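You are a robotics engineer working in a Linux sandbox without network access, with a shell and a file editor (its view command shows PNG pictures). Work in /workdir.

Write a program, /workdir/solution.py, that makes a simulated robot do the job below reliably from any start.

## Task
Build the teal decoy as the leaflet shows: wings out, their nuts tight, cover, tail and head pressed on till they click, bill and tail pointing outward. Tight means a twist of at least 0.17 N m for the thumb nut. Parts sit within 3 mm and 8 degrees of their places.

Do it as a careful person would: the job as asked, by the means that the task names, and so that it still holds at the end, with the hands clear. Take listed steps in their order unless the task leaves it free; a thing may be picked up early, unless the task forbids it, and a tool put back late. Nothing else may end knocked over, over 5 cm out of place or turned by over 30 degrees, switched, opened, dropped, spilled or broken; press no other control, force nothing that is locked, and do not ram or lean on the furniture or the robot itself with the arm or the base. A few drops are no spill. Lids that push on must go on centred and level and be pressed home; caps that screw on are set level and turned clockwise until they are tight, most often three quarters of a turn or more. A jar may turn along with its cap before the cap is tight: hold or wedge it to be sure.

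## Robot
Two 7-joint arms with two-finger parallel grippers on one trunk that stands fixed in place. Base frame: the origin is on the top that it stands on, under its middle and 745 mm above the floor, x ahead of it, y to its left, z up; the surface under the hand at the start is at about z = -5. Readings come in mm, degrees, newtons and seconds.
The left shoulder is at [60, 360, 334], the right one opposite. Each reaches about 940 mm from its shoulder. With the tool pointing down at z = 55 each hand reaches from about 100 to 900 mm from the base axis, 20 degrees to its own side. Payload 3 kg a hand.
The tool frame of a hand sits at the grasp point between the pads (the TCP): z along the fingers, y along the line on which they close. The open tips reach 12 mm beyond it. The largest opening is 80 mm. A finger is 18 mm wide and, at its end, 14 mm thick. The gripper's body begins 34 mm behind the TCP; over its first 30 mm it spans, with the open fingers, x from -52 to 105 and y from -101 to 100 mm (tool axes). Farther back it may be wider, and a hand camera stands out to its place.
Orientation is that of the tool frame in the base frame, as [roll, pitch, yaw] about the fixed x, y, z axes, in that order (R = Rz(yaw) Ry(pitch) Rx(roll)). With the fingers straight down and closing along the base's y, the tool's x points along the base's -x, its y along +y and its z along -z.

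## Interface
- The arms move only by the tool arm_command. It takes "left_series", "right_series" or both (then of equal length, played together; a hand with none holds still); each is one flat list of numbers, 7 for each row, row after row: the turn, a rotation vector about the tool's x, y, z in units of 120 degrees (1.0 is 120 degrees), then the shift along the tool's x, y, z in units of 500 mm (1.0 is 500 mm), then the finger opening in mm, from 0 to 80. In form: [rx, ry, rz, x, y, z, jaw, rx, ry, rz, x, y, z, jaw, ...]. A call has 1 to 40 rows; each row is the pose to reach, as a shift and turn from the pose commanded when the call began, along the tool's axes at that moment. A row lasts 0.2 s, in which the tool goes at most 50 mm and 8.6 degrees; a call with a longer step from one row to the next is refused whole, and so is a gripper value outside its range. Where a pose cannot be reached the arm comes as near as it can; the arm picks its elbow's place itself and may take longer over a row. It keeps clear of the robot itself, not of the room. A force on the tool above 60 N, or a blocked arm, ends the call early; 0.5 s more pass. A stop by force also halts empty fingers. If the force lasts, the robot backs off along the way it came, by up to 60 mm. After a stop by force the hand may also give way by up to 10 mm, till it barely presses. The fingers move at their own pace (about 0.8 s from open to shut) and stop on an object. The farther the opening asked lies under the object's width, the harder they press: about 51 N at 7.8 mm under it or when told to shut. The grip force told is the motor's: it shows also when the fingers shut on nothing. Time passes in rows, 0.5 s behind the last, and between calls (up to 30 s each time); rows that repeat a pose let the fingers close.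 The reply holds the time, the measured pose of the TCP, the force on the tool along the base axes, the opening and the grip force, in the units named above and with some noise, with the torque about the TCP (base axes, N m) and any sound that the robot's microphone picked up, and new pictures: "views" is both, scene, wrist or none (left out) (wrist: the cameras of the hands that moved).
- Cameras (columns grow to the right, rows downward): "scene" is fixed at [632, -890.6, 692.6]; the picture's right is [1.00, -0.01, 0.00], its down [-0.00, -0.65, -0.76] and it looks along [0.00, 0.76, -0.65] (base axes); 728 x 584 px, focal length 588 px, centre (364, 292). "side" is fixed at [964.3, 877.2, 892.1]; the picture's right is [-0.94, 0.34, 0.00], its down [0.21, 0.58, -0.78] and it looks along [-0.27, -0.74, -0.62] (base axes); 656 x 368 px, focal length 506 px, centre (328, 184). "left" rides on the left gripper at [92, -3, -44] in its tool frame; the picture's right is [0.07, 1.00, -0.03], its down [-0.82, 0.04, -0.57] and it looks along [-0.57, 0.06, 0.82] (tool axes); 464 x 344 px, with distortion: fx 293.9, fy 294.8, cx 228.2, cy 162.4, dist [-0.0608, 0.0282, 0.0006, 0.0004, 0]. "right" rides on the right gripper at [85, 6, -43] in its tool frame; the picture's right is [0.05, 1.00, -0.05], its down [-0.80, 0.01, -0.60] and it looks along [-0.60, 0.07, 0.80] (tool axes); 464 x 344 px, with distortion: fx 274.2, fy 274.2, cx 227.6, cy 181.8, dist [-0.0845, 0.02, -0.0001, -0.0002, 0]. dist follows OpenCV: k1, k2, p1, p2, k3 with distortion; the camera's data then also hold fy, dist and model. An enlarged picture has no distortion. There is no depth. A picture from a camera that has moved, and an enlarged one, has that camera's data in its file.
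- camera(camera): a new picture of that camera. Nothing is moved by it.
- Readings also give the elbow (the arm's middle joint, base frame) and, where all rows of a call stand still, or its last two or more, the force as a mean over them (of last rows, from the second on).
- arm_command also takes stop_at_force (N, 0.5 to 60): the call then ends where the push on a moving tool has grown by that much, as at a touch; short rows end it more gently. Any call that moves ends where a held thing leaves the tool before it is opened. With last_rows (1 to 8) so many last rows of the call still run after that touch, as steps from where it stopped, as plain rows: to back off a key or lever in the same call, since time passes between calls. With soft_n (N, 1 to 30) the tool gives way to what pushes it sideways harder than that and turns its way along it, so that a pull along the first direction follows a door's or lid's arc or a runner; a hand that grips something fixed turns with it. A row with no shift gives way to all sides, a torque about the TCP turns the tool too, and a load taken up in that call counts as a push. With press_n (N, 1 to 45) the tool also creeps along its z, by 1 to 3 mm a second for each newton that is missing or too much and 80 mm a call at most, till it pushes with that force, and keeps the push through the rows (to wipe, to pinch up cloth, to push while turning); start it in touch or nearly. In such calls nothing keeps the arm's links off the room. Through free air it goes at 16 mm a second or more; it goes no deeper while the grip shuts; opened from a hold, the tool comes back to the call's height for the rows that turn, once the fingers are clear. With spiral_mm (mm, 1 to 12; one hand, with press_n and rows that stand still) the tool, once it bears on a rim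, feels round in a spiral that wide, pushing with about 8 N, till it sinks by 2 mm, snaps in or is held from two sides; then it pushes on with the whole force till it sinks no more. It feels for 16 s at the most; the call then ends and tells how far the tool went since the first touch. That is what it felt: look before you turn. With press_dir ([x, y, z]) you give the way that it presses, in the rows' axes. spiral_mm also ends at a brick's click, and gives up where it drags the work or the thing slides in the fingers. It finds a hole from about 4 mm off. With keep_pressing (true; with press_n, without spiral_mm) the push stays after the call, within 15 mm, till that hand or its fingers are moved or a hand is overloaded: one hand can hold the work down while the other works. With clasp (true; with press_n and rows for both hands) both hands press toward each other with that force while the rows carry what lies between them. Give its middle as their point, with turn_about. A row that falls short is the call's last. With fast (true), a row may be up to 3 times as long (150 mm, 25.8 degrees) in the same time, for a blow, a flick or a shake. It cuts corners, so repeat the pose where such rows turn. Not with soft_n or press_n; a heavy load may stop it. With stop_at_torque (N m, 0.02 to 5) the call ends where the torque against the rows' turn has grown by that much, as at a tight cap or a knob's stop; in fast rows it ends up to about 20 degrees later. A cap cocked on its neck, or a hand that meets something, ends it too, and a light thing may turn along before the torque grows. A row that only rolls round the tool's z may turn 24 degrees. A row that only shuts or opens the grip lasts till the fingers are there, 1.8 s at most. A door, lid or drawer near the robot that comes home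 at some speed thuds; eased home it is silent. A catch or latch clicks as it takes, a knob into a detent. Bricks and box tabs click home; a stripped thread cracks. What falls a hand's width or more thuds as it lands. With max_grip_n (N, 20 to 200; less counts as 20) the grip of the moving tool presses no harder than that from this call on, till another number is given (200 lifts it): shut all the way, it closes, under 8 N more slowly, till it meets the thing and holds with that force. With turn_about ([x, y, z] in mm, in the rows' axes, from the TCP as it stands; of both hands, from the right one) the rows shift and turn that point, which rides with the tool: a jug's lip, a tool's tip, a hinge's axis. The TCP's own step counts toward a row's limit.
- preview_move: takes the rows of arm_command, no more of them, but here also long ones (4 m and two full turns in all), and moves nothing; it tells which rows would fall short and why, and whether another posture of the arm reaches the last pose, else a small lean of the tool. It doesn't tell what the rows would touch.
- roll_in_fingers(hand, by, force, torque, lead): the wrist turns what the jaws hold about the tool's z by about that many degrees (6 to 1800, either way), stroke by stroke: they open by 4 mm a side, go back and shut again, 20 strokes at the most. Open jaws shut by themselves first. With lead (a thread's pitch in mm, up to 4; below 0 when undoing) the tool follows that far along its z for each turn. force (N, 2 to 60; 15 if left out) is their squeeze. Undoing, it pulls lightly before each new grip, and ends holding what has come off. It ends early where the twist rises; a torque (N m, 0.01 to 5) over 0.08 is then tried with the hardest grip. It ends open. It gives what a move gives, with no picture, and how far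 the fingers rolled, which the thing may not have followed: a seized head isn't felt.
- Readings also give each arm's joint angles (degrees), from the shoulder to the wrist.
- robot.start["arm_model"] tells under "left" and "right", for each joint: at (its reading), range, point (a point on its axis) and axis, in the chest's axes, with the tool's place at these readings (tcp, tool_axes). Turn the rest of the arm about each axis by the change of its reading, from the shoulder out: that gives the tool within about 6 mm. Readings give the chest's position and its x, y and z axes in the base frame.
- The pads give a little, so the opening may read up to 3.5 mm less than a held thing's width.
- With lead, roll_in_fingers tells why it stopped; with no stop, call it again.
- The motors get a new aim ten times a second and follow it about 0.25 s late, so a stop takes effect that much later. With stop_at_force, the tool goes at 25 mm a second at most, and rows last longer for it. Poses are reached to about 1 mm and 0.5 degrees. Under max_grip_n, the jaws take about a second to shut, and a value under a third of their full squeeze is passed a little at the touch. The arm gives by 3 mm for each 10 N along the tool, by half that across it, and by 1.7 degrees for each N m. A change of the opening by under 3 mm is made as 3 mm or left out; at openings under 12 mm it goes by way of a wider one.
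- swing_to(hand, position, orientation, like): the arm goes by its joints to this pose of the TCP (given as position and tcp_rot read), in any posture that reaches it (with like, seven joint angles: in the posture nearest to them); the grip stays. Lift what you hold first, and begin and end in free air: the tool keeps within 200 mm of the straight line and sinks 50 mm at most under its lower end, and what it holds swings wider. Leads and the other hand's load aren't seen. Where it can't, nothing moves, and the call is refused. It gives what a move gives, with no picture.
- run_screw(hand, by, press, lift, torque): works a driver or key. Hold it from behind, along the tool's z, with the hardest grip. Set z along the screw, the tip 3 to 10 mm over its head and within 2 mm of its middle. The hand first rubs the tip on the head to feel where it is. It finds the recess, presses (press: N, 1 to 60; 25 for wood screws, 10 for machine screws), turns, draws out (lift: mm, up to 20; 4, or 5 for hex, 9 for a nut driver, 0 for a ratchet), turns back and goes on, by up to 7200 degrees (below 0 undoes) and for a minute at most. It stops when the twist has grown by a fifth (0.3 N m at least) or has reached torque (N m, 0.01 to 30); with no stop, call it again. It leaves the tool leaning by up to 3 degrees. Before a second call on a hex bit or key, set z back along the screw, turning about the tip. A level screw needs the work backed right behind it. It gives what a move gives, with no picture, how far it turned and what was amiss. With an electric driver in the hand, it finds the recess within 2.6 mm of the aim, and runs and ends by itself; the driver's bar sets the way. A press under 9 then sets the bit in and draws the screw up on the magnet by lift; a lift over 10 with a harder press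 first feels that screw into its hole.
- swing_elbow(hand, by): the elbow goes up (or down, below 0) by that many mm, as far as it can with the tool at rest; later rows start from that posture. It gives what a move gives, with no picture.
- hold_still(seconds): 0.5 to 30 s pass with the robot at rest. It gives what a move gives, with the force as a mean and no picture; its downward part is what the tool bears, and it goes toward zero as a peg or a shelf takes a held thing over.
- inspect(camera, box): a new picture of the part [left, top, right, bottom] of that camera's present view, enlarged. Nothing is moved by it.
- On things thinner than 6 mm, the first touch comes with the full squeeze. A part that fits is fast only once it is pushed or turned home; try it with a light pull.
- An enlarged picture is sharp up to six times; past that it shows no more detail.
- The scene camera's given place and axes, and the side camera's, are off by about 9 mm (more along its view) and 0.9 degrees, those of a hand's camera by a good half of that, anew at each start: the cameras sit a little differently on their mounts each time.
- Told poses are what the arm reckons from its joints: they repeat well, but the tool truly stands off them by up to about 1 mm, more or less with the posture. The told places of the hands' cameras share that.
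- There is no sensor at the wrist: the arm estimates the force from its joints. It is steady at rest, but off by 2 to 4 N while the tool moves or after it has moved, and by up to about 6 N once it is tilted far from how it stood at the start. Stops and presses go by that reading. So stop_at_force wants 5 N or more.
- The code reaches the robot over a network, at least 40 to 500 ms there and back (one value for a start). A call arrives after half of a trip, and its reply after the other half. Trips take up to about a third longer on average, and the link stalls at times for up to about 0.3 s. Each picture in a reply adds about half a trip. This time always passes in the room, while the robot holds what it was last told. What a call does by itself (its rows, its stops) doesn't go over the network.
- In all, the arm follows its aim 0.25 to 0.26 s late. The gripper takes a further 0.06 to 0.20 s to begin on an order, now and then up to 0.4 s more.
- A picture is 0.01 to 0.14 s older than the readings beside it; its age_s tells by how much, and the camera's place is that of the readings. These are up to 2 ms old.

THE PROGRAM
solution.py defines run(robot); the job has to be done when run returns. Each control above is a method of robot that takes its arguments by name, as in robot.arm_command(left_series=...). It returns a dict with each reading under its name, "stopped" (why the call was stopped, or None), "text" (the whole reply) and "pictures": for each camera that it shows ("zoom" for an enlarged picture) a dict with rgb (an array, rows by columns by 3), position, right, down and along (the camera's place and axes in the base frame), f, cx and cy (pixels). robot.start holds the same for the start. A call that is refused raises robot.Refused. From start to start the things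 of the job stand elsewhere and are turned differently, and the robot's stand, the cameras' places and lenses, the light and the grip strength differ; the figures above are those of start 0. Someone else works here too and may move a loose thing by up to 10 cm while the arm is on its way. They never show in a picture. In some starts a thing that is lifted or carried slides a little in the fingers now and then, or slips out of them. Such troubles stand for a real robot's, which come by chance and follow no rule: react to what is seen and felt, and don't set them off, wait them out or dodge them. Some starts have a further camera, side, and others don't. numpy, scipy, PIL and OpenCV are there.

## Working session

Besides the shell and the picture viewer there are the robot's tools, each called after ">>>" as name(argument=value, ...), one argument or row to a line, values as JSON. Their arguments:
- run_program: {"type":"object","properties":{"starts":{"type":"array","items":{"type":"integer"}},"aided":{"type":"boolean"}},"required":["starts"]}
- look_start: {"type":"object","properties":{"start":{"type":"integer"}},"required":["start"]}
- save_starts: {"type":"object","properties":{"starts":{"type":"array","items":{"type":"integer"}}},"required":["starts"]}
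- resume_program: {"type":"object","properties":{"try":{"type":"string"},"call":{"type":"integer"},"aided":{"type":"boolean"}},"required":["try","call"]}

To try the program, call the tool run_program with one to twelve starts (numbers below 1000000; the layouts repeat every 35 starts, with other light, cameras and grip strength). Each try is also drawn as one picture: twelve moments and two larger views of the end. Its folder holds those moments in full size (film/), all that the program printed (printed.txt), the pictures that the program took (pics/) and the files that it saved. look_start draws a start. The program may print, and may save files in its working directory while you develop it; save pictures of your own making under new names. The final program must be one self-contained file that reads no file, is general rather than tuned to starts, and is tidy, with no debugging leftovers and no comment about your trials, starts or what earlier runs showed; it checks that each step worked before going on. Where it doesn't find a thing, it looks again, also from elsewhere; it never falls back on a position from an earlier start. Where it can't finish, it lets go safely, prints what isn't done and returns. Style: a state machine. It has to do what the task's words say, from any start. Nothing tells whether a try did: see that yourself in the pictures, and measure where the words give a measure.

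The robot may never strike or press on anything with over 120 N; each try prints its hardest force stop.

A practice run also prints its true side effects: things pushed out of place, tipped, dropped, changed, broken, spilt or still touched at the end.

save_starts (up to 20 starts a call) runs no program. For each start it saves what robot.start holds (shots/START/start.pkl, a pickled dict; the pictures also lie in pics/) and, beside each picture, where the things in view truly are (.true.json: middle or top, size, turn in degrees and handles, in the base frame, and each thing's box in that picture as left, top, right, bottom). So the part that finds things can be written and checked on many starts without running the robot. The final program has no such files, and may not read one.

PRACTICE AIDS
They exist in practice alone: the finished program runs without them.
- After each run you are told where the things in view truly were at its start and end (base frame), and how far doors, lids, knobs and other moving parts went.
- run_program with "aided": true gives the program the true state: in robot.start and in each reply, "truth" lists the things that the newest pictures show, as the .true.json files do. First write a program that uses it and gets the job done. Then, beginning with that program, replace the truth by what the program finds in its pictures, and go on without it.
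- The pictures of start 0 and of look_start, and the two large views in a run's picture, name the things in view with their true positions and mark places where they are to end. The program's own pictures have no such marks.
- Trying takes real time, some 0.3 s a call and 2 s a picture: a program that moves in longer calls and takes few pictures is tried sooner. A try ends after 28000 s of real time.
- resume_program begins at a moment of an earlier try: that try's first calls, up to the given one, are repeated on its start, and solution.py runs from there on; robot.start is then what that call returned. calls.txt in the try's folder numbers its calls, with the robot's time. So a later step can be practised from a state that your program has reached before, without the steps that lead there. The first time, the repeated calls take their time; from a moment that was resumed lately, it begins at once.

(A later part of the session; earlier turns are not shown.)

>>> run_program(
  starts=[315,316,317,318,319,320,321,322,323,324,325,326],
)

```text
start 315: the program ran to its end; ended at 1521 s after 431 calls; force stops 0; side effects: none; picture: runs/048_start315/film.png
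truly, at the start (base frame, mm): teal decoy body middle [534.0, -32.0, 42.0], turned -107.0 degrees; decoy battery pack middle [652.0, 145.0, 35.0], turned 8.0 degrees; wing motor middle [687.0, 183.0, 29.0], turned 40.0 degrees; remote receiver middle [634.0, 295.0, 24.0], turned -137.0 degrees; decoy wing middle [492.0, -466.0, 8.0], turned 156.0 degrees; decoy wing middle [491.0, -335.0, 14.0], turned -69.0 degrees; back cover middle [573.0, 244.0, 19.0], turned -152.0 degrees; thumb nut middle [598.0, -338.0, 14.0], turned 29.0 degrees; thumb nut middle [663.0, -445.0, 2.0], turned 87.0 degrees; decoy tail middle [481.0, 269.0, 22.0], turned -172.0 degrees; decoy head middle [465.0, 182.0, 25.0], turned 153.0 degrees; orange parts board middle [568.0, 232.0, 1.0], turned 80.0 degrees; wing board middle [512.0, -372.0, 4.0], turned 86.0 degrees
truly, at the end (base frame, mm): teal decoy body middle [532.0, -32.0, 42.0], turned -107.0 degrees; decoy battery pack middle [540.0, -7.0, 47.0], turned -107.0 degrees; wing motor middle [530.0, -41.0, 53.0], turned 73.0 degrees; remote receiver middle [521.0, -67.0, 57.0], turned -107.0 degrees; decoy wing middle [639.0, -67.0, 71.0], turned -108.0 degrees; decoy wing middle [425.0, 3.0, 71.0], turned -109.0 degrees; back cover middle [532.0, -33.0, 69.0], turned 73.0 degrees; thumb nut middle [575.0, -38.0, 85.0], turned -154.0 degrees; thumb nut middle [494.0, -12.0, 85.0], turned -43.0 degrees; decoy tail middle [500.0, -135.0, 72.0], turned -107.0 degrees; decoy head middle [562.0, 64.0, 88.0], turned -107.0 degrees; orange t-shirt middle [523.0, 599.0, 23.0], its own corners (two of the hem, then the upper outer ends) [[568.0, 471.0, -3.0], [541.0, 697.0, -4.0], [431.0, 594.0, -1.0], [480.0, 522.0, -4.0]], the middle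 of its top edge [446.0, 624.0, 8.0], 18% lying open; wing board middle [512.0, -372.0, 4.0], turned 86.0 degrees; orange parts board middle [568.0, 232.0, 1.0], turned 80.0 degrees
The decoy is built.

start 316: the program ran to its end; ended at 1425 s after 417 calls; force stops 0; side effects: none; picture: runs/048_start316/film.png
truly, at the start (base frame, mm): teal decoy body middle [598.0, -22.0, 46.0], turned 11.0 degrees; decoy battery pack middle [623.0, 204.0, 26.0], turned 120.0 degrees; wing motor middle [634.0, 352.0, 32.0], turned -119.0 degrees; remote receiver middle [652.0, 404.0, 27.0], turned -17.0 degrees; decoy wing middle [505.0, -318.0, 16.0], turned -68.0 degrees; decoy wing middle [489.0, -199.0, 18.0], turned 71.0 degrees; back cover middle [582.0, 296.0, 21.0], turned -82.0 degrees; thumb nut middle [607.0, -237.0, 18.0], turned -166.0 degrees; thumb nut middle [636.0, -326.0, 18.0], turned -36.0 degrees; decoy tail middle [436.0, 344.0, 24.0], turned 109.0 degrees; decoy head middle [450.0, 232.0, 27.0], turned -7.0 degrees; wing board middle [521.0, -262.0, 8.0], turned 85.0 degrees; orange parts board middle [556.0, 311.0, 4.0], turned 110.0 degrees
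truly, at the end (base frame, mm): teal decoy body middle [596.0, -23.0, 46.0], turned 11.0 degrees; decoy battery pack middle [570.0, -28.0, 51.0], turned 11.0 degrees; wing motor middle [605.0, -21.0, 57.0], turned -169.0 degrees; remote receiver middle [632.0, -16.0, 61.0], turned -169.0 degrees; decoy wing middle [575.0, 90.0, 76.0], turned 10.0 degrees; decoy wing middle [617.0, -136.0, 76.0], turned 10.0 degrees; back cover middle [597.0, -23.0, 73.0], turned -169.0 degrees; thumb nut middle [597.0, -67.0, 90.0], turned 50.0 degrees; thumb nut middle [580.0, 18.0, 90.0], turned 115.0 degrees; decoy tail middle [704.0, -1.0, 77.0], turned 12.0 degrees; decoy head middle [495.0, -43.0, 93.0], turned 11.0 degrees; orange t-shirt middle [476.0, 667.0, 25.0], its own corners (two of the hem, then the upper outer ends) [[529.0, 543.0, 0.0], [486.0, 767.0, -1.0], [384.0, 656.0, 2.0], [437.0, 588.0, -1.0]], the middle of its top edge [396.0, 688.0, 11.0], 18% lying open; orange parts board middle [556.0, 311.0, 4.0], turned 110.0 degrees; wing board middle [521.0, -261.0, 8.0], turned 85.0 degrees
The decoy is built.

start 317: the program ran to its end; ended at 1649 s after 436 calls; force stops 0; side effects: none; picture: runs/048_start317/film.png
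truly, at the start (base frame, mm): teal decoy body middle [547.0, 53.0, 41.0], turned 1.0 degrees; decoy battery pack middle [815.0, 297.0, 7.0], turned -102.0 degrees; wing motor middle [738.0, 370.0, 28.0], turned -62.0 degrees; remote receiver middle [723.0, 289.0, 23.0], turned 164.0 degrees; decoy wing middle [533.0, -362.0, 6.0], turned 130.0 degrees; decoy wing middle [507.0, -213.0, 11.0], turned -68.0 degrees; back cover middle [642.0, 327.0, 17.0], turned -27.0 degrees; thumb nut middle [670.0, -252.0, 11.0], turned -77.0 degrees; thumb nut middle [635.0, -179.0, 11.0], turned -119.0 degrees; decoy tail middle [552.0, 399.0, 21.0], turned 25.0 degrees; decoy head middle [522.0, 299.0, 24.0], turned -61.0 degrees; wing board middle [557.0, -256.0, 1.0], turned 98.0 degrees; orange parts board middle [620.0, 356.0, -1.0], turned 90.0 degrees; decoy leaflet middle [188.0, 41.0, 126.0], turned 91.0 degrees
truly, at the end (base frame, mm): teal decoy body middle [552.0, 52.0, 41.0], turned -2.0 degrees; decoy battery pack middle [524.0, 53.0, 46.0], turned 178.0 degrees; wing motor middle [560.0, 51.0, 52.0], turned -2.0 degrees; remote receiver middle [589.0, 50.0, 57.0], turned 178.0 degrees; decoy wing middle [555.0, 167.0, 71.0], turned -2.0 degrees; decoy wing middle [547.0, -64.0, 71.0], turned -3.0 degrees; back cover middle [553.0, 52.0, 68.0], turned -2.0 degrees; thumb nut middle [542.0, 8.0, 85.0], turned 135.0 degrees; thumb nut middle [545.0, 95.0, 85.0], turned 45.0 degrees; decoy tail middle [662.0, 48.0, 72.0], turned -2.0 degrees; decoy head middle [448.0, 55.0, 88.0], turned -3.0 degrees; orange t-shirt middle [605.0, 708.0, 20.0], its own corners (two of the hem, then the upper outer ends) [[640.0, 578.0, -5.0], [629.0, 805.0, -6.0], [512.0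, 710.0, -3.0], [556.0, 635.0, -6.0]], the middle of its top edge [529.0, 739.0, 6.0], 18% lying open; orange parts board middle [620.0, 356.0, -1.0], turned 90.0 degrees; wing board middle [557.0, -256.0, 1.0], turned 98.0 degrees
The decoy is built.

start 318: the program ran to its end; ended at 1534 s after 454 calls; force stops 0; side effects: none; picture: runs/048_start318/film.png
truly, at the start (base frame, mm): teal decoy body middle [552.0, 47.0, 38.0], turned -98.0 degrees; decoy battery pack middle [629.0, 178.0, 6.0], turned -86.0 degrees; wing motor middle [584.0, 444.0, 13.0], turned 116.0 degrees; remote receiver middle [658.0, 338.0, 21.0], turned -162.0 degrees; decoy wing middle [535.0, -258.0, 8.0], turned -82.0 degrees; decoy wing middle [545.0, -159.0, 9.0], turned -89.0 degrees; back cover middle [616.0, 302.0, 15.0], turned 136.0 degrees; thumb nut middle [673.0, -240.0, 10.0], turned 12.0 degrees; thumb nut middle [703.0, -160.0, 10.0], turned -53.0 degrees; decoy tail middle [460.0, 342.0, 19.0], turned -16.0 degrees; decoy head middle [427.0, 265.0, 12.0], turned -74.0 degrees; wing board middle [567.0, -224.0, 0.0], turned 77.0 degrees; orange parts board middle [580.0, 319.0, -2.0], turned 107.0 degrees
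truly, at the end (base frame, mm): teal decoy body middle [551.0, 46.0, 38.0], turned -100.0 degrees; decoy battery pack middle [555.0, 72.0, 43.0], turned -101.0 degrees; wing motor middle [549.0, 38.0, 49.0], turned 80.0 degrees; remote receiver middle [544.0, 10.0, 53.0], turned 80.0 degrees; decoy wing middle [660.0, 25.0, 67.0], turned -101.0 degrees; decoy wing middle [441.0, 66.0, 67.0], turned -100.0 degrees; back cover middle [550.0, 45.0, 65.0], turned 80.0 degrees; thumb nut middle [593.0, 46.0, 81.0], turned -133.0 degrees; thumb nut middle [510.0, 61.0, 81.0], turned 153.0 degrees; decoy tail middle [532.0, -59.0, 68.0], turned -100.0 degrees; decoy head middle [569.0, 145.0, 84.0], turned -100.0 degrees; orange t-shirt middle [530.0, 720.0, 19.0], its own corners (two of the hem, then the upper outer ends) [[576.0, 593.0, -7.0], [547.0, 819.0, -7.0], [438.0, 714.0, -5.0], [488.0, 643.0, -7.0]], the middle of its top edge [453.0, 745.0, 4.0], 18% lying open; orange parts board middle [580.0, 319.0, -2.0], turned 107.0 degrees; wing board middle [567.0, -224.0, 0.0], turned 77.0 degrees
The decoy is built.

start 319: the program ran to its end; ended at 1591 s after 510 calls; force stops 0; side effects: none; picture: runs/048_start319/film.png
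truly, at the start (base frame, mm): teal decoy body middle [501.0, 40.0, 45.0], turned -44.0 degrees; decoy battery pack middle [694.0, 247.0, 37.0], turned -31.0 degrees; wing motor middle [618.0, 387.0, 32.0], turned 81.0 degrees; remote receiver middle [744.0, 331.0, 10.0], turned 111.0 degrees; decoy wing middle [392.0, -356.0, 13.0], turned 69.0 degrees; decoy wing middle [451.0, -212.0, 15.0], turned 77.0 degrees; back cover middle [596.0, 323.0, 21.0], turned 14.0 degrees; thumb nut middle [620.0, -220.0, 15.0], turned -139.0 degrees; thumb nut middle [529.0, -286.0, 15.0], turned -89.0 degrees; decoy tail middle [484.0, 351.0, 24.0], turned 116.0 degrees; decoy head middle [553.0, 236.0, 41.0], turned -172.0 degrees; wing board middle [488.0, -274.0, 5.0], turned 79.0 degrees; orange parts board middle [586.0, 304.0, 3.0], turned 96.0 degrees; orange t-shirt middle [556.0, 684.0, 24.0], its own corners (two of the hem, then the upper outer ends) [[596.0, 554.0, -1.0], [578.0, 781.0, -2.0], [464.0, 683.0, 1.0], [510.0, 609.0, -2.0]], the middle of its top edge [480.0, 713.0, 10.0], 18% lying open
truly, at the end (base frame, mm): teal decoy body middle [500.0, 39.0, 45.0], turned -46.0 degrees; decoy battery pack middle [481.0, 59.0, 50.0], turned -46.0 degrees; wing motor middle [506.0, 33.0, 56.0], turned 134.0 degrees; remote receiver middle [526.0, 12.0, 61.0], turned 134.0 degrees; decoy wing middle [582.0, 119.0, 75.0], turned -46.0 degrees; decoy wing middle [417.0, -41.0, 75.0], turned -46.0 degrees; back cover middle [501.0, 38.0, 72.0], turned -46.0 degrees; thumb nut middle [526.0, 75.0, 89.0], turned -160.0 degrees; thumb nut middle [463.0, 14.0, 89.0], turned -67.0 degrees; decoy tail middle [577.0, -40.0, 76.0], turned -46.0 degrees; decoy head middle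 [428.0, 113.0, 92.0], turned -46.0 degrees; orange t-shirt middle [556.0, 684.0, 24.0], its own corners (two of the hem, then the upper outer ends) [[596.0, 554.0, -1.0], [578.0, 781.0, -2.0], [464.0, 683.0, 1.0], [510.0, 609.0, -2.0]], the middle of its top edge [480.0, 713.0, 10.0], 18% lying open; orange parts board middle [586.0, 304.0, 3.0], turned 96.0 degrees; wing board middle [488.0, -274.0, 5.0], turned 79.0 degrees
truly, parts that move: brown card box right front ear turns from 90 (shut) to 0 (open) degrees: -0 at the start, -0 to -0 on the way, -0 at the end; brown card box front wall turns from 90 (shut) to 0 (open) degrees: -0 at the start, -0 to -0 on the way, -0 at the end; brown card box wall top turns from 90 (shut) to 0 (open) degrees: -0 at the start, -0 to -0 on the way, -0 at the end; brown card box left side turns from 90 (shut) to 0 (open) degrees: -0 at the start, -0 to -0 on the way, -0 at the end
Trouble: the receiver is not where it was
The decoy is built.

start 320: the program ran to its end; ended at 1897 s after 607 calls; force stops 0; side effects: none; picture: runs/048_start320/film.png
truly, at the start (base frame, mm): teal decoy body middle [467.0, -83.0, 41.0], turned -162.0 degrees; decoy battery pack middle [634.0, 380.0, 32.0], turned -41.0 degrees; wing motor middle [690.0, 228.0, 26.0], turned -37.0 degrees; remote receiver middle [638.0, 236.0, 21.0], turned 82.0 degrees; decoy wing middle [613.0, -312.0, 9.0], turned 114.0 degrees; decoy wing middle [584.0, -217.0, 9.0], turned -63.0 degrees; back cover middle [478.0, 112.0, 4.0], turned -5.0 degrees; thumb nut middle [715.0, -379.0, -1.0], turned -127.0 degrees; thumb nut middle [687.0, -172.0, 10.0], turned 152.0 degrees; decoy tail middle [470.0, 312.0, 18.0], turned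 -92.0 degrees; decoy head middle [603.0, 111.0, 10.0], turned -100.0 degrees; orange parts board middle [559.0, 281.0, -3.0], turned 98.0 degrees; wing board middle [614.0, -246.0, 0.0], turned 106.0 degrees
truly, at the end (base frame, mm): teal decoy body middle [466.0, -85.0, 41.0], turned -165.0 degrees; decoy battery pack middle [494.0, -77.0, 46.0], turned 15.0 degrees; wing motor middle [458.0, -87.0, 52.0], turned -165.0 degrees; remote receiver middle [429.0, -95.0, 57.0], turned 15.0 degrees; decoy wing middle [497.0, -199.0, 72.0], turned -165.0 degrees; decoy wing middle [435.0, 30.0, 72.0], turned -165.0 degrees; back cover middle [465.0, -85.0, 69.0], turned -165.0 degrees; thumb nut middle [462.0, -39.0, 87.0], turned 125.0 degrees; thumb nut middle [486.0, -126.0, 87.0], turned 46.0 degrees; decoy tail middle [356.0, -115.0, 73.0], turned -165.0 degrees; decoy head middle [569.0, -56.0, 90.0], turned -165.0 degrees; orange t-shirt middle [490.0, 646.0, 19.0], its own corners (two of the hem, then the upper outer ends) [[545.0, 522.0, -7.0], [498.0, 745.0, -7.0], [398.0, 633.0, -5.0], [453.0, 566.0, -7.0]], the middle of its top edge [410.0, 665.0, 4.0], 18% lying open; orange parts board middle [559.0, 281.0, -3.0], turned 98.0 degrees; wing board middle [614.0, -246.0, 0.0], turned 106.0 degrees
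Trouble: the battery slipped out of the left hand
Trouble: the left wing slipped out of the right hand
Trouble: the left wing slipped out of the right hand
The decoy is built.

start 321: the program ran to its end; ended at 1537 s after 444 calls; force stops 0; side effects: none; picture: runs/048_start321/film.png
truly, at the start (base frame, mm): teal decoy body middle [588.0, 41.0, 46.0], turned 160.0 degrees; decoy battery pack middle [710.0, 342.0, 25.0], turned -11.0 degrees; wing motor middle [653.0, 417.0, 32.0], turned 18.0 degrees; remote receiver middle [646.0, 222.0, 15.0], turned -103.0 degrees; decoy wing middle [513.0, -282.0, 12.0], turned -175.0 degrees; decoy wing middle [537.0, -133.0, 15.0], turned 83.0 degrees; back cover middle [578.0, 293.0, 22.0], turned 124.0 degrees; thumb nut middle [642.0, -190.0, 16.0], turned 27.0 degrees; thumb nut middle [638.0, -270.0, 16.0], turned -129.0 degrees; decoy tail middle [468.0, 389.0, 25.0], turned -75.0 degrees; decoy head middle [488.0, 285.0, 28.0], turned 147.0 degrees; wing board middle [544.0, -226.0, 6.0], turned 70.0 degrees; orange parts board middle [553.0, 349.0, 4.0], turned 93.0 degrees
truly, at the end (base frame, mm): teal decoy body middle [586.0, 40.0, 46.0], turned 152.0 degrees; decoy battery pack middle [609.0, 27.0, 50.0], turned -28.0 degrees; wing motor middle [578.0, 44.0, 56.0], turned -28.0 degrees; remote receiver middle [552.0, 58.0, 61.0], turned -28.0 degrees; decoy wing middle [531.0, -62.0, 76.0], turned 151.0 degrees; decoy wing middle [640.0, 141.0, 76.0], turned 151.0 degrees; back cover middle [585.0, 40.0, 73.0], turned 152.0 degrees; thumb nut middle [572.0, -2.0, 90.0], turned -116.0 degrees; thumb nut middle [613.0, 74.0, 90.0], turned 127.0 degrees; decoy tail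 middle [488.0, 92.0, 76.0], turned 152.0 degrees; decoy head middle [677.0, -10.0, 93.0], turned 151.0 degrees; orange t-shirt middle [535.0, 713.0, 25.0], its own corners (two of the hem, then the upper outer ends) [[576.0, 584.0, -1.0], [555.0, 811.0, -1.0], [443.0, 711.0, 1.0], [489.0, 637.0, -2.0]], the middle of its top edge [458.0, 741.0, 10.0], 18% lying open; orange parts board middle [553.0, 349.0, 4.0], turned 93.0 degrees; wing board middle [547.0, -225.0, 6.0], turned 70.0 degrees
The decoy is built.

start 322: the program ran to its end; ended at 1659 s after 459 calls; force stops 0; side effects: none; picture: runs/048_start322/film.png
truly, at the start (base frame, mm): teal decoy body middle [602.0, -20.0, 44.0], turned 19.0 degrees; decoy battery pack middle [629.0, 192.0, 35.0], turned 80.0 degrees; wing motor middle [675.0, 326.0, 29.0], turned 118.0 degrees; remote receiver middle [581.0, 355.0, 25.0], turned 165.0 degrees; decoy wing middle [546.0, -305.0, 15.0], turned -80.0 degrees; decoy wing middle [573.0, -199.0, 14.0], turned 70.0 degrees; back cover middle [514.0, 144.0, 14.0], turned 11.0 degrees; thumb nut middle [746.0, -241.0, 3.0], turned 168.0 degrees; thumb nut middle [666.0, -297.0, 15.0], turned -1.0 degrees; decoy tail middle [456.0, 312.0, 22.0], turned 58.0 degrees; decoy head middle [466.0, 236.0, 25.0], turned -17.0 degrees; wing board middle [583.0, -268.0, 5.0], turned 83.0 degrees; orange parts board middle [548.0, 269.0, 1.0], turned 80.0 degrees; decoy leaflet middle [192.0, -22.0, 128.0], turned 95.0 degrees
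truly, at the end (base frame, mm): teal decoy body middle [600.0, -21.0, 44.0], turned 15.0 degrees; decoy battery pack middle [574.0, -27.0, 48.0], turned 15.0 degrees; wing motor middle [608.0, -19.0, 54.0], turned 15.0 degrees; remote receiver middle [635.0, -11.0, 59.0], turned 15.0 degrees; decoy wing middle [569.0, 90.0, 73.0], turned 15.0 degrees; decoy wing middle [629.0, -131.0, 73.0], turned 15.0 degrees; back cover middle [600.0, -20.0, 71.0], turned 15.0 degrees; thumb nut middle [581.0, 19.0, 87.0], turned 144.0 degrees; thumb nut middle [603.0, -64.0, 87.0], turned -65.0 degrees; decoy tail middle [706.0, 8.0, 74.0], turned 16.0 degrees; decoy head middle [500.0, -48.0, 90.0], turned 15.0 degrees; orange t-shirt middle [477.0, 679.0, 23.0], its own corners (two of the hem, then the upper outer ends) [[532.0, 555.0, -3.0], [487.0, 778.0, -3.0], [386.0, 667.0, -1.0], [440.0, 599.0, -4.0]], the middle of its top edge [398.0, 698.0, 8.0], 18% lying open; orange parts board middle [548.0, 269.0, 1.0], turned 80.0 degrees; wing board middle [583.0, -268.0, 5.0], turned 83.0 degrees
The decoy is built.

start 323: the program ran to its end; ended at 1873 s after 587 calls; force stops 0; side effects: none; picture: runs/048_start323/film.png
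truly, at the start (base frame, mm): teal decoy body middle [668.0, 52.0, 47.0], turned -94.0 degrees; decoy battery pack middle [691.0, 421.0, 39.0], turned 59.0 degrees; wing motor middle [760.0, 382.0, 14.0], turned -90.0 degrees; remote receiver middle [680.0, 214.0, 15.0], turned 86.0 degrees; decoy wing middle [546.0, -309.0, 17.0], turned 120.0 degrees; decoy wing middle [513.0, -197.0, 16.0], turned 93.0 degrees; back cover middle [594.0, 328.0, 22.0], turned 118.0 degrees; thumb nut middle [709.0, -166.0, 5.0], turned 24.0 degrees; thumb nut middle [698.0, -242.0, 5.0], turned -43.0 degrees; decoy tail middle [501.0, 386.0, 26.0], turned 55.0 degrees; decoy head middle [521.0, 196.0, 16.0], turned -140.0 degrees; orange parts board middle [574.0, 343.0, 4.0], turned 91.0 degrees; wing board middle [546.0, -265.0, 7.0], turned 99.0 degrees; decoy leaflet middle [196.0, -2.0, 130.0], turned 97.0 degrees
truly, at the end (base frame, mm): teal decoy body middle [691.0, 58.0, 47.0], turned -110.0 degrees; decoy battery pack middle [700.0, 84.0, 52.0], turned 70.0 degrees; wing motor middle [688.0, 49.0, 58.0], turned 70.0 degrees; remote receiver middle [678.0, 22.0, 63.0], turned 70.0 degrees; decoy wing middle [803.0, 18.0, 78.0], turned -110.0 degrees; decoy wing middle [579.0, 98.0, 78.0], turned -110.0 degrees; back cover middle [691.0, 57.0, 75.0], turned -110.0 degrees; thumb nut middle [736.0, 50.0, 92.0], turned -71.0 degrees; thumb nut middle [651.0, 80.0, 92.0], turned -99.0 degrees; decoy tail middle [653.0, -50.0, 79.0], turned -109.0 degrees; decoy head middle [727.0, 158.0, 96.0], turned -109.0 degrees; orange t-shirt middle [522.0, 698.0, 25.0], its own corners (two of the hem, then the upper outer ends) [[571.0, 572.0, -1.0], [535.0, 797.0, -1.0],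 [429.0, 689.0, 1.0], [481.0, 619.0, -2.0]], the middle of its top edge [443.0, 720.0, 10.0], 18% lying open; orange parts board middle [573.0, 342.0, 4.0], turned 90.0 degrees; wing board middle [546.0, -265.0, 7.0], turned 99.0 degrees
Trouble: the cover slipped out of the left hand
Trouble: the body is not where it was
Trouble: the body is not where it was
Trouble: the tail slipped out of the left hand
The decoy is built.

start 324: the program ran to its end; ended at 1607 s after 442 calls; force stops 0; side effects: none; picture: runs/048_start324/film.png
truly, at the start (base frame, mm): teal decoy body middle [446.0, 45.0, 47.0], turned -179.0 degrees; decoy battery pack middle [598.0, 245.0, 39.0], turned -12.0 degrees; wing motor middle [598.0, 433.0, 33.0], turned 96.0 degrees; remote receiver middle [580.0, 383.0, 28.0], turned -50.0 degrees; decoy wing middle [537.0, -337.0, 16.0], turned -104.0 degrees; decoy wing middle [501.0, -196.0, 15.0], turned -106.0 degrees; back cover middle [533.0, 309.0, 22.0], turned 120.0 degrees; thumb nut middle [681.0, -229.0, 18.0], turned 48.0 degrees; thumb nut middle [681.0, -372.0, 18.0], turned 92.0 degrees; decoy tail middle [435.0, 410.0, 26.0], turned -17.0 degrees; decoy head middle [483.0, 225.0, 18.0], turned -87.0 degrees; orange parts board middle [528.0, 336.0, 4.0], turned 87.0 degrees; wing board middle [553.0, -292.0, 8.0], turned 88.0 degrees
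truly, at the end (base frame, mm): teal decoy body middle [444.0, 44.0, 47.0], turned -179.0 degrees; decoy battery pack middle [471.0, 45.0, 52.0], turned 1.0 degrees; wing motor middle [436.0, 44.0, 58.0], turned -179.0 degrees; remote receiver middle [407.0, 43.0, 63.0], turned -179.0 degrees; decoy wing middle [446.0, -72.0, 77.0], turned -180.0 degrees; decoy wing middle [443.0, 161.0, 77.0], turned -179.0 degrees; back cover middle [443.0, 44.0, 75.0], turned 1.0 degrees; thumb nut middle [453.0, 1.0, 91.0], turned 133.0 degrees; thumb nut middle [451.0, 89.0, 91.0], turned -177.0 degrees; decoy tail middle [333.0, 42.0, 78.0], turned -179.0 degrees; decoy head middle [549.0, 47.0, 95.0], turned -179.0 degrees; orange t-shirt middle [488.0, 698.0, 26.0], its own corners (two of the hem, then the upper outer ends) [[538.0, 572.0, 0.0], [500.0, 797.0, 0.0], [395.0, 689.0, 2.0], [448.0, 619.0, -1.0]], the middle of its top edge [409.0, 720.0, 11.0], 18% lying open; orange parts board middle [528.0, 336.0, 4.0], turned 87.0 degrees; wing board middle [553.0, -292.0, 8.0], turned 88.0 degrees
The decoy is built.

start 325: the program ran to its end; ended at 1596 s after 478 calls; force stops 0; side effects: none; picture: runs/048_start325/film.png
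truly, at the start (base frame, mm): teal decoy body middle [634.0, 115.0, 42.0], turned -125.0 degrees; decoy battery pack middle [682.0, 332.0, 34.0], turned 34.0 degrees; wing motor middle [704.0, 405.0, 17.0], turned -3.0 degrees; remote receiver middle [705.0, 480.0, 12.0], turned -3.0 degrees; decoy wing middle [599.0, -333.0, 6.0], turned -173.0 degrees; decoy wing middle [572.0, -145.0, 12.0], turned 123.0 degrees; back cover middle [576.0, 334.0, 17.0], turned -153.0 degrees; thumb nut middle [695.0, -285.0, 14.0], turned -149.0 degrees; thumb nut middle [697.0, -125.0, 14.0], turned 28.0 degrees; decoy tail middle [475.0, 434.0, 21.0], turned 39.0 degrees; decoy head middle [473.0, 304.0, 24.0], turned 47.0 degrees; orange parts board middle [559.0, 364.0, 0.0], turned 91.0 degrees; wing board middle [598.0, -214.0, 4.0], turned 98.0 degrees; decoy leaflet middle [201.0, -17.0, 127.0], turned 105.0 degrees; orange t-shirt middle [502.0, 745.0, 22.0], its own corners (two of the hem, then the upper outer ends) [[556.0, 620.0, -4.0], [512.0, 844.0, -4.0], [410.0, 733.0, -1.0], [464.0, 665.0, -4.0]], the middle of its top edge [422.0, 764.0, 8.0], 18% lying open
truly, at the end (base frame, mm): teal decoy body middle [633.0, 114.0, 42.0], turned -128.0 degrees; decoy battery pack middle [649.0, 135.0, 47.0], turned -128.0 degrees; wing motor middle [627.0, 107.0, 53.0], turned -128.0 degrees; remote receiver middle [610.0, 85.0, 57.0], turned -128.0 degrees; decoy wing middle [722.0, 44.0, 72.0], turned -128.0 degrees; decoy wing middle [544.0, 185.0, 72.0], turned -128.0 degrees; back cover middle [632.0, 114.0, 69.0], turned -128.0 degrees; thumb nut middle [604.0, 147.0, 85.0], turned -162.0 degrees; thumb nut middle [671.0, 94.0, 85.0], turned -20.0 degrees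; decoy tail middle [565.0, 29.0, 72.0], turned -128.0 degrees; decoy head middle [696.0, 194.0, 89.0], turned -128.0 degrees; orange t-shirt middle [502.0, 745.0, 22.0], its own corners (two of the hem, then the upper outer ends) [[556.0, 620.0, -4.0], [512.0, 844.0, -4.0], [410.0, 733.0, -1.0], [464.0, 665.0, -4.0]], the middle of its top edge [422.0, 764.0, 8.0], 18% lying open; orange parts board middle [559.0, 364.0, 0.0], turned 91.0 degrees
Trouble: the cover is not where it was
The decoy is built.

start 326: the program ran to its end; ended at 1520 s after 450 calls; force stops 0; side effects: none; picture: runs/048_start326/film.png
truly, at the start (base frame, mm): teal decoy body middle [570.0, -62.0, 42.0], turned 177.0 degrees; decoy battery pack middle [617.0, 322.0, 34.0], turned 125.0 degrees; wing motor middle [688.0, 338.0, 28.0], turned -66.0 degrees; remote receiver middle [687.0, 256.0, 23.0], turned -179.0 degrees; decoy wing middle [450.0, -345.0, 13.0], turned 97.0 degrees; decoy wing middle [495.0, -224.0, 13.0], turned 88.0 degrees; back cover middle [566.0, 287.0, 18.0], turned -78.0 degrees; thumb nut middle [654.0, -258.0, 14.0], turned 85.0 degrees; thumb nut middle [642.0, -365.0, 14.0], turned 119.0 degrees; decoy tail middle [449.0, 351.0, 21.0], turned -87.0 degrees; decoy head middle [495.0, 259.0, 24.0], turned 77.0 degrees; wing board middle [525.0, -271.0, 4.0], turned 89.0 degrees; orange parts board middle [561.0, 299.0, 1.0], turned 89.0 degrees; decoy leaflet middle [169.0, 48.0, 128.0], turned 84.0 degrees
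truly, at the end (base frame, mm): teal decoy body middle [569.0, -62.0, 42.0], turned 175.0 degrees; decoy battery pack middle [596.0, -65.0, 47.0], turned 175.0 degrees; wing motor middle [561.0, -62.0, 53.0], turned 175.0 degrees; remote receiver middle [533.0, -59.0, 57.0], turned 174.0 degrees; decoy wing middle [559.0, -174.0, 71.0], turned 175.0 degrees; decoy wing middle [580.0, 49.0, 71.0], turned 174.0 degrees; back cover middle [568.0, -62.0, 69.0], turned -5.0 degrees; thumb nut middle [581.0, -21.0, 85.0], turned 124.0 degrees; thumb nut middle [573.0, -105.0, 85.0], turned -118.0 degrees; decoy tail middle [462.0, -52.0, 72.0], turned 175.0 degrees; decoy head middle [670.0, -72.0, 88.0], turned 175.0 degrees; orange t-shirt middle [532.0, 692.0, 22.0], its own corners (two of the hem, then the upper outer ends) [[573.0, 563.0, -3.0], [551.0, 790.0, -4.0], [439.0, 689.0, -1.0], [486.0, 616.0, -4.0]], the middle of its top edge [455.0, 719.0, 8.0], 18% lying open; orange parts board middle [561.0, 299.0, 1.0], turned 89.0 degrees; wing board middle [525.0, -271.0, 4.0], turned 89.0 degrees
The decoy is built.
```

```bash
cd /workdir && cat > tmp/verify048.py <<'EOF'
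import numpy as np
# start: body, battery, motor, receiver, wing, wing, cover, nut, nut, tail, head  (x, y, z, yaw), as told after the run
E = {
315: [(532,-32,42,-107),(540,-7,47,-107),(530,-41,53,73),(521,-67,57,-107),(639,-67,71,-108),(425,3,71,-109),(532,-33,69,73),(575,-38,85,0),(494,-12,85,0),(500,-135,72,-107),(562,64,88,-107)],
316: [(596,-23,46,11),(570,-28,51,11),(605,-21,57,-169),(632,-16,61,-169),(575,90,76,10),(617,-136,76,10),(597,-23,73,-169),(597,-67,90,0),(580,18,90,0),(704,-1,77,12),(495,-43,93,11)],
317: [(552,52,41,-2),(524,53,46,178),(560,51,52,-2),(589,50,57,178),(555,167,71,-2),(547,-64,71,-3),(553,52,68,-2),(542,8,85,0),(545,95,85,0),(662,48,72,-2),(448,55,88,-3)],
318: [(551,46,38,-100),(555,72,43,-101),(549,38,49,80),(544,10,53,80),(660,25,67,-101),(441,66,67,-100),(550,45,65,80),(593,46,81,0),(510,61,81,0),(532,-59,68,-100),(569,145,84,-100)],
319: [(500,39,45,-46),(481,59,50,-46),(506,33,56,134),(526,12,61,134),(582,119,75,-46),(417,-41,75,-46),(501,38,72,-46),(526,75,89,0),(463,14,89,0),(577,-40,76,-46),(428,113,92,-46)],
320: [(466,-85,41,-165),(494,-77,46,15),(458,-87,52,-165),(429,-95,57,15),(497,-199,72,-165),(435,30,72,-165),(465,-85,69,-165),(462,-39,87,0),(486,-126,87,0),(356,-115,73,-165),(569,-56,90,-165)],
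321: [(586,40,46,152),(609,27,50,-28),(578,44,56,-28),(552,58,61,-28),(531,-62,76,151),(640,141,76,151),(585,40,73,152),(572,-2,90,0),(613,74,90,0),(488,92,76,152),(677,-10,93,151)],
322: [(600,-21,44,15),(574,-27,48,15),(608,-19,54,15),(635,-11,59,15),(569,90,73,15),(629,-131,73,15),(600,-20,71,15),(581,19,87,0),(603,-64,87,0),(706,8,74,16),(500,-48,90,15)],
323: [(691,58,47,-110),(700,84,52,70),(688,49,58,70),(678,22,63,70),(803,18,78,-110),(579,98,78,-110),(691,57,75,-110),(736,50,92,0),(651,80,92,0),(653,-50,79,-109),(727,158,96,-109)],
324: [(444,44,47,-179),(471,45,52,1),(436,44,58,-179),(407,43,63,-179),(446,-72,77,-180),(443,161,77,-179),(443,44,75,1),(453,1,91,0),(451,89,91,0),(333,42,78,-179),(549,47,95,-179)],
325: [(633,114,42,-128),(649,135,47,-128),(627,107,53,-128),(610,85,57,-128),(722,44,72,-128),(544,185,72,-128),(632,114,69,-128),(604,147,85,0),(671,94,85,0),(565,29,72,-128),(696,194,89,-128)],
326: [(569,-62,42,175),(596,-65,47,175),(561,-62,53,175),(533,-59,57,174),(559,-174,71,175),(580,49,71,174),(568,-62,69,-5),(581,-21,85,0),(573,-105,85,0),(462,-52,72,175),(670,-72,88,175)],
}
rel = {}
for s, rows in E.items():
    a = np.array(rows, float); b = a[0]; c, n = np.cos(np.radians(b[3])), np.sin(np.radians(b[3]))
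    p = (a[1:, :3] - b[:3]) @ np.array([[c, -n, 0], [n, c, 0], [0, 0, 1]])
    p[:, 1] = abs(p[:, 1])
    scale = np.linalg.norm(p[8] - p[9]) / 210
    yaw = a[1:, 3] - b[3]
    yaw = np.r_[(yaw[[0, 1, 2, 5]] + 90) % 180 - 90, (yaw[[3, 4, 8, 9]] + 180) % 360 - 180]
    rel[s] = p / scale, scale, abs(yaw).max()
mid = np.median([r[0] for r in rel.values()], 0)
print(np.round(mid, 1))
for s, (p, scale, yaw) in rel.items():
    print(s, 'size %.3f' % scale, 'largest offset %.1f mm' % np.linalg.norm(p - mid, axis=1).max(), 'largest turn %.0f deg' % yaw)
EOF
python3 tmp/verify048.py; md5sum solution.py tmp/final_048.py; grep -n "#" solution.py | grep -v -- "-----" | head -80
```

```text
[[-2.630e+01  4.000e-01  4.900e+00]
 [ 8.300e+00  2.000e-01  1.080e+01]
 [ 3.630e+01  2.000e-01  1.510e+01]
 [ 1.000e-01  1.126e+02  2.930e+01]
 [-8.000e-01  1.129e+02  2.930e+01]
 [ 1.000e+00  3.000e-01  2.650e+01]
 [-7.700e+00  4.270e+01  4.310e+01]
 [-7.700e+00  4.250e+01  4.310e+01]
 [ 1.081e+02  5.000e-01  3.020e+01]
 [-1.013e+02  6.000e-01  4.620e+01]]
315 size 0.995 largest offset 2.1 mm largest turn 2 deg
316 size 1.018 largest offset 0.9 mm largest turn 1 deg
317 size 1.022 largest offset 1.2 mm largest turn 1 deg
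318 size 0.990 largest offset 1.7 mm largest turn 1 deg
319 size 1.020 largest offset 0.8 mm largest turn 0 deg
320 size 1.056 largest offset 1.3 mm largest turn 0 deg
321 size 1.026 largest offset 1.4 mm largest turn 1 deg
322 size 1.019 largest offset 1.6 mm largest turn 1 deg
323 size 1.054 largest offset 1.5 mm largest turn 1 deg
324 size 1.032 largest offset 1.1 mm largest turn 1 deg
325 size 1.006 largest offset 0.9 mm largest turn 0 deg
326 size 0.998 largest offset 1.3 mm largest turn 1 deg
c07d2cbda3193245a8068cdd5a13fe14  solution.py
c07d2cbda3193245a8068cdd5a13fe14  tmp/final_048.py
104:SOFT = 0.1   # weight of a rounded edge, whose place in a picture depends on the light
105:# For each tint, the mix of red, green and blue that it has more of than what lies around it.
271:DECK = 64.0                  # height of the body's deck; the body's frame lies on it, with x toward the tail
274:FOOT = circle(55)            # the patch of table that the body rests on, however it is turned
275:PITCH = 1.0                  # of the studs' thread
276:SNUG, TIGHT = 0.08, 0.17     # twists of a nut, in N m
277:BOARD = 12.0                 # thickness of the boards that parts may lie on
382:        self.fast = fastening == 'rest'   # whether it needs no more pressing or turning
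456:        grasp.cost += 0.5 * (grasp.pose[0, 0] < 0)   # the hand's camera had best be on the fan's side
467:GLARE = 245   # brightness from which on the edges of a pale thing are lost against the table
716:STROKE = 45   # degrees through which a nut is twisted with the full grip
717:GIVE = np.array([0.18, 0.18, 0.35])   # mm for each newton on the tool
942:# An arm with a grasp on a part at some pose of the part, and the room that the hand has there.
945:# The ways to hold the shut fingers for a touch, with their lowest edge on z = 0.
1304:        return drags[0] if drags and not self.plan_shove(part) else None   # this at least makes room for a shove
1338:# Hues as the logarithms of red and of blue over green, with the table as grey, and how far they may be off.
1350:        alike = {v: [w for w in views if w.mount is v.mount] for v in views}   # the views of the same camera
1728:PATIENCE = 10  # troubles with one part before the job is given up
1729:ROUNDS = 4     # tries at making a part fast once it is on its peg
1738:        self.mishaps = Trouble, robot.Refused, ValueError, cv2.error   # the last two: nothing to fit or plan with
1739:        self.leaflet = carry(shift(345), leaflet_shape(90).skin(15))   # all that it may cover, until it is seen
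1741:        self.part, self.arm = None, None     # the part in work and the arm that puts it on
1742:        self.holds, self.goal = [], None     # what is left of the plan, and the part's pose on the body
1743:        self.aside = False                   # whether the part only goes to a free spot for now
1744:        self.cramped = None                  # the part that it is taken out of the way of
1745:        self.height, self.rounds = 0.0, 0    # how far the part has still to go down, and the tries at that
1747:        self.fumbles = 0                     # troubles since the part was picked up or put on
1748:        self.misses = 0                      # searches for it that have failed in a row
1749:        self.not_there = collections.defaultdict(list)   # where each part was looked for in vain
1750:        self.sites = [(360, 450), (360, -450)]           # points known to be on the table
1973:        unkeyed = part.name in ('tail', 'head')   # nothing but the eye sets their turn, and the click makes it final
2050:        wing.pose = self.bench.body @ wing.goals[0]   # the nut draws it level
```

View /workdir/runs/048_start323/film.png

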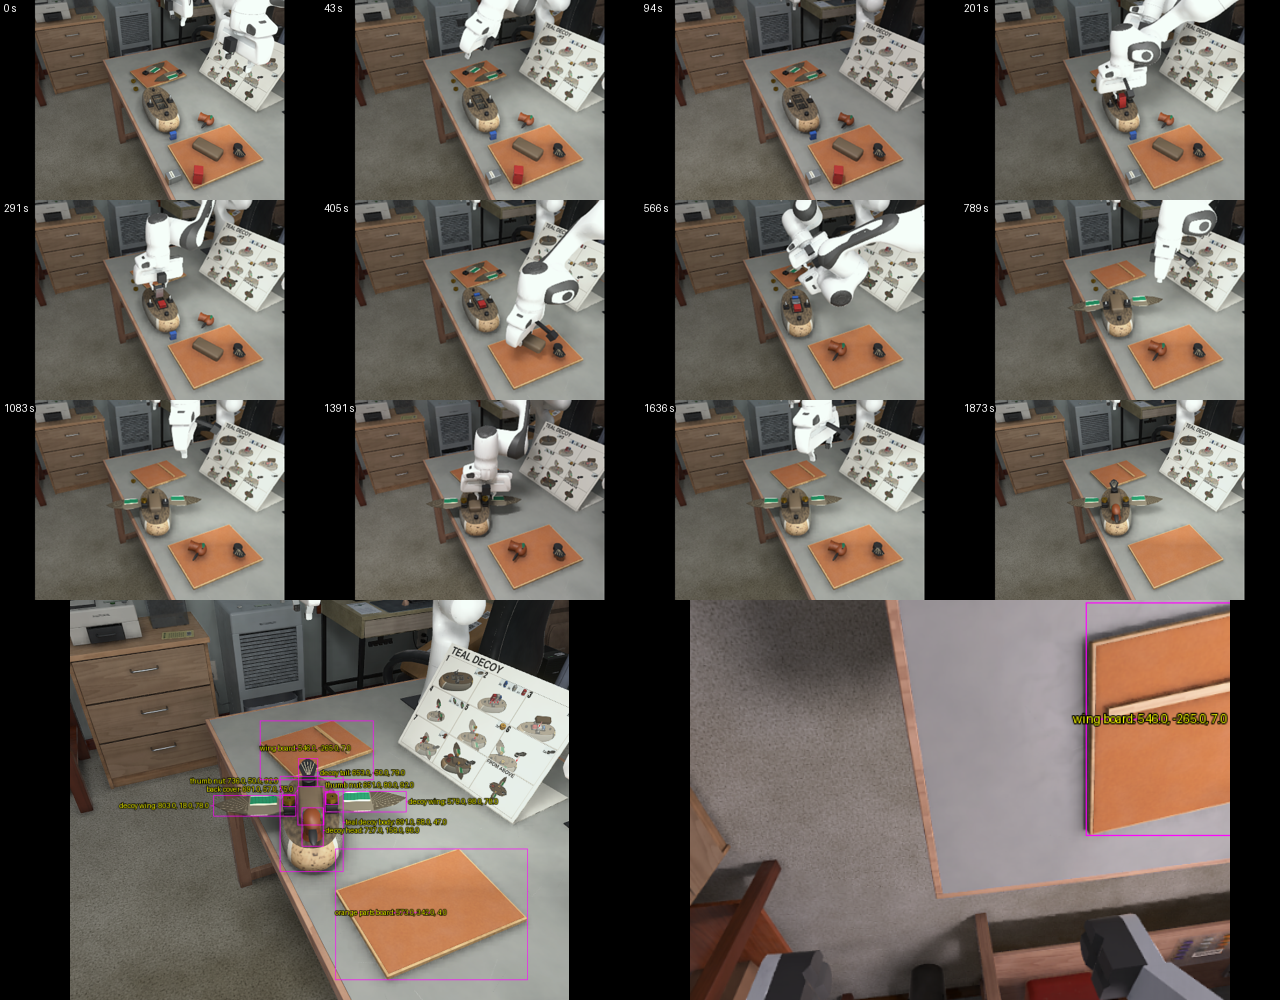

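View /workdir/runs/048_start320/film.png

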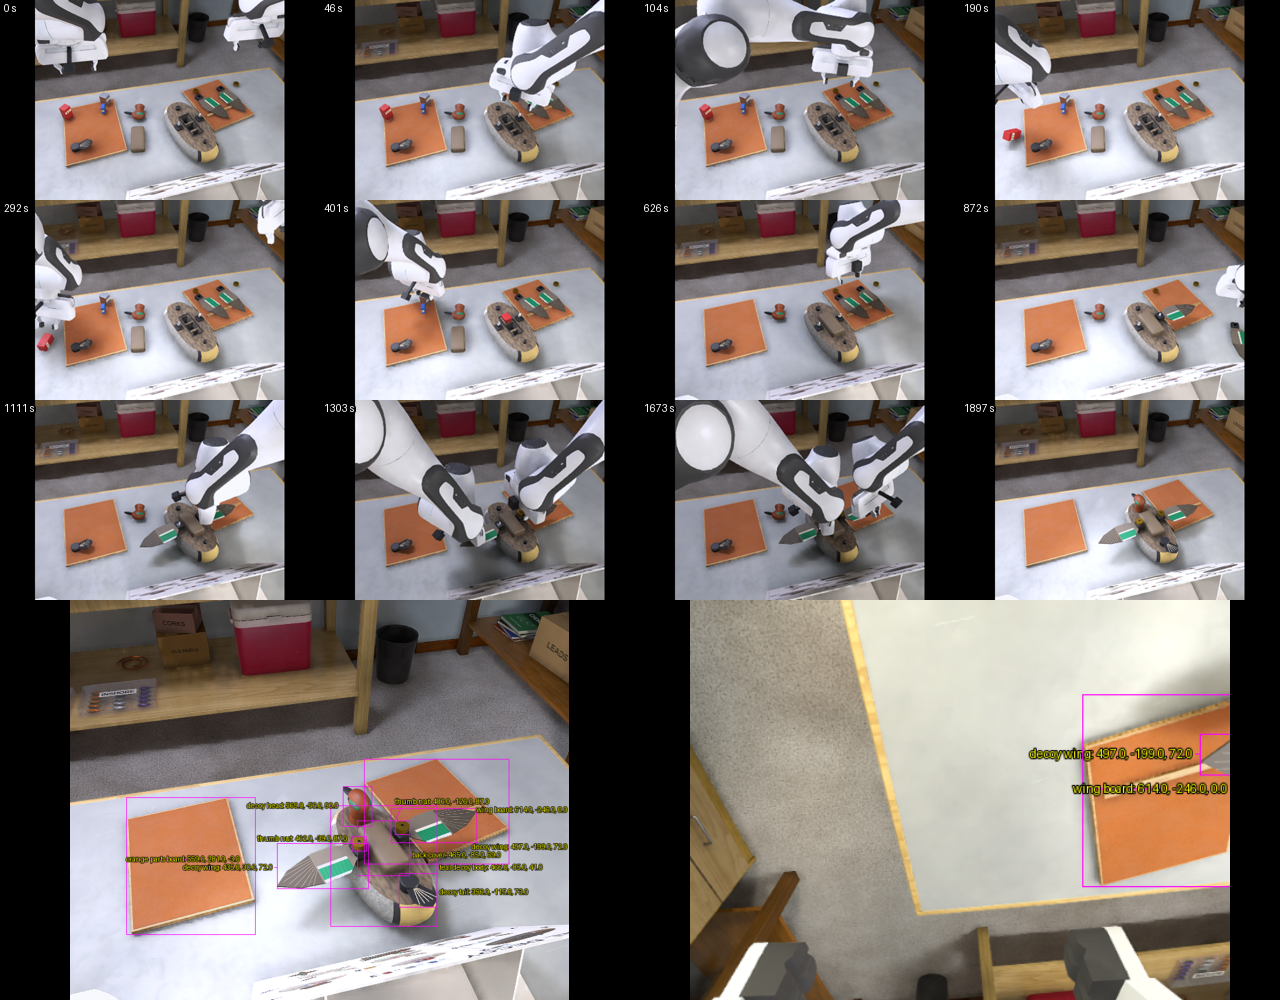

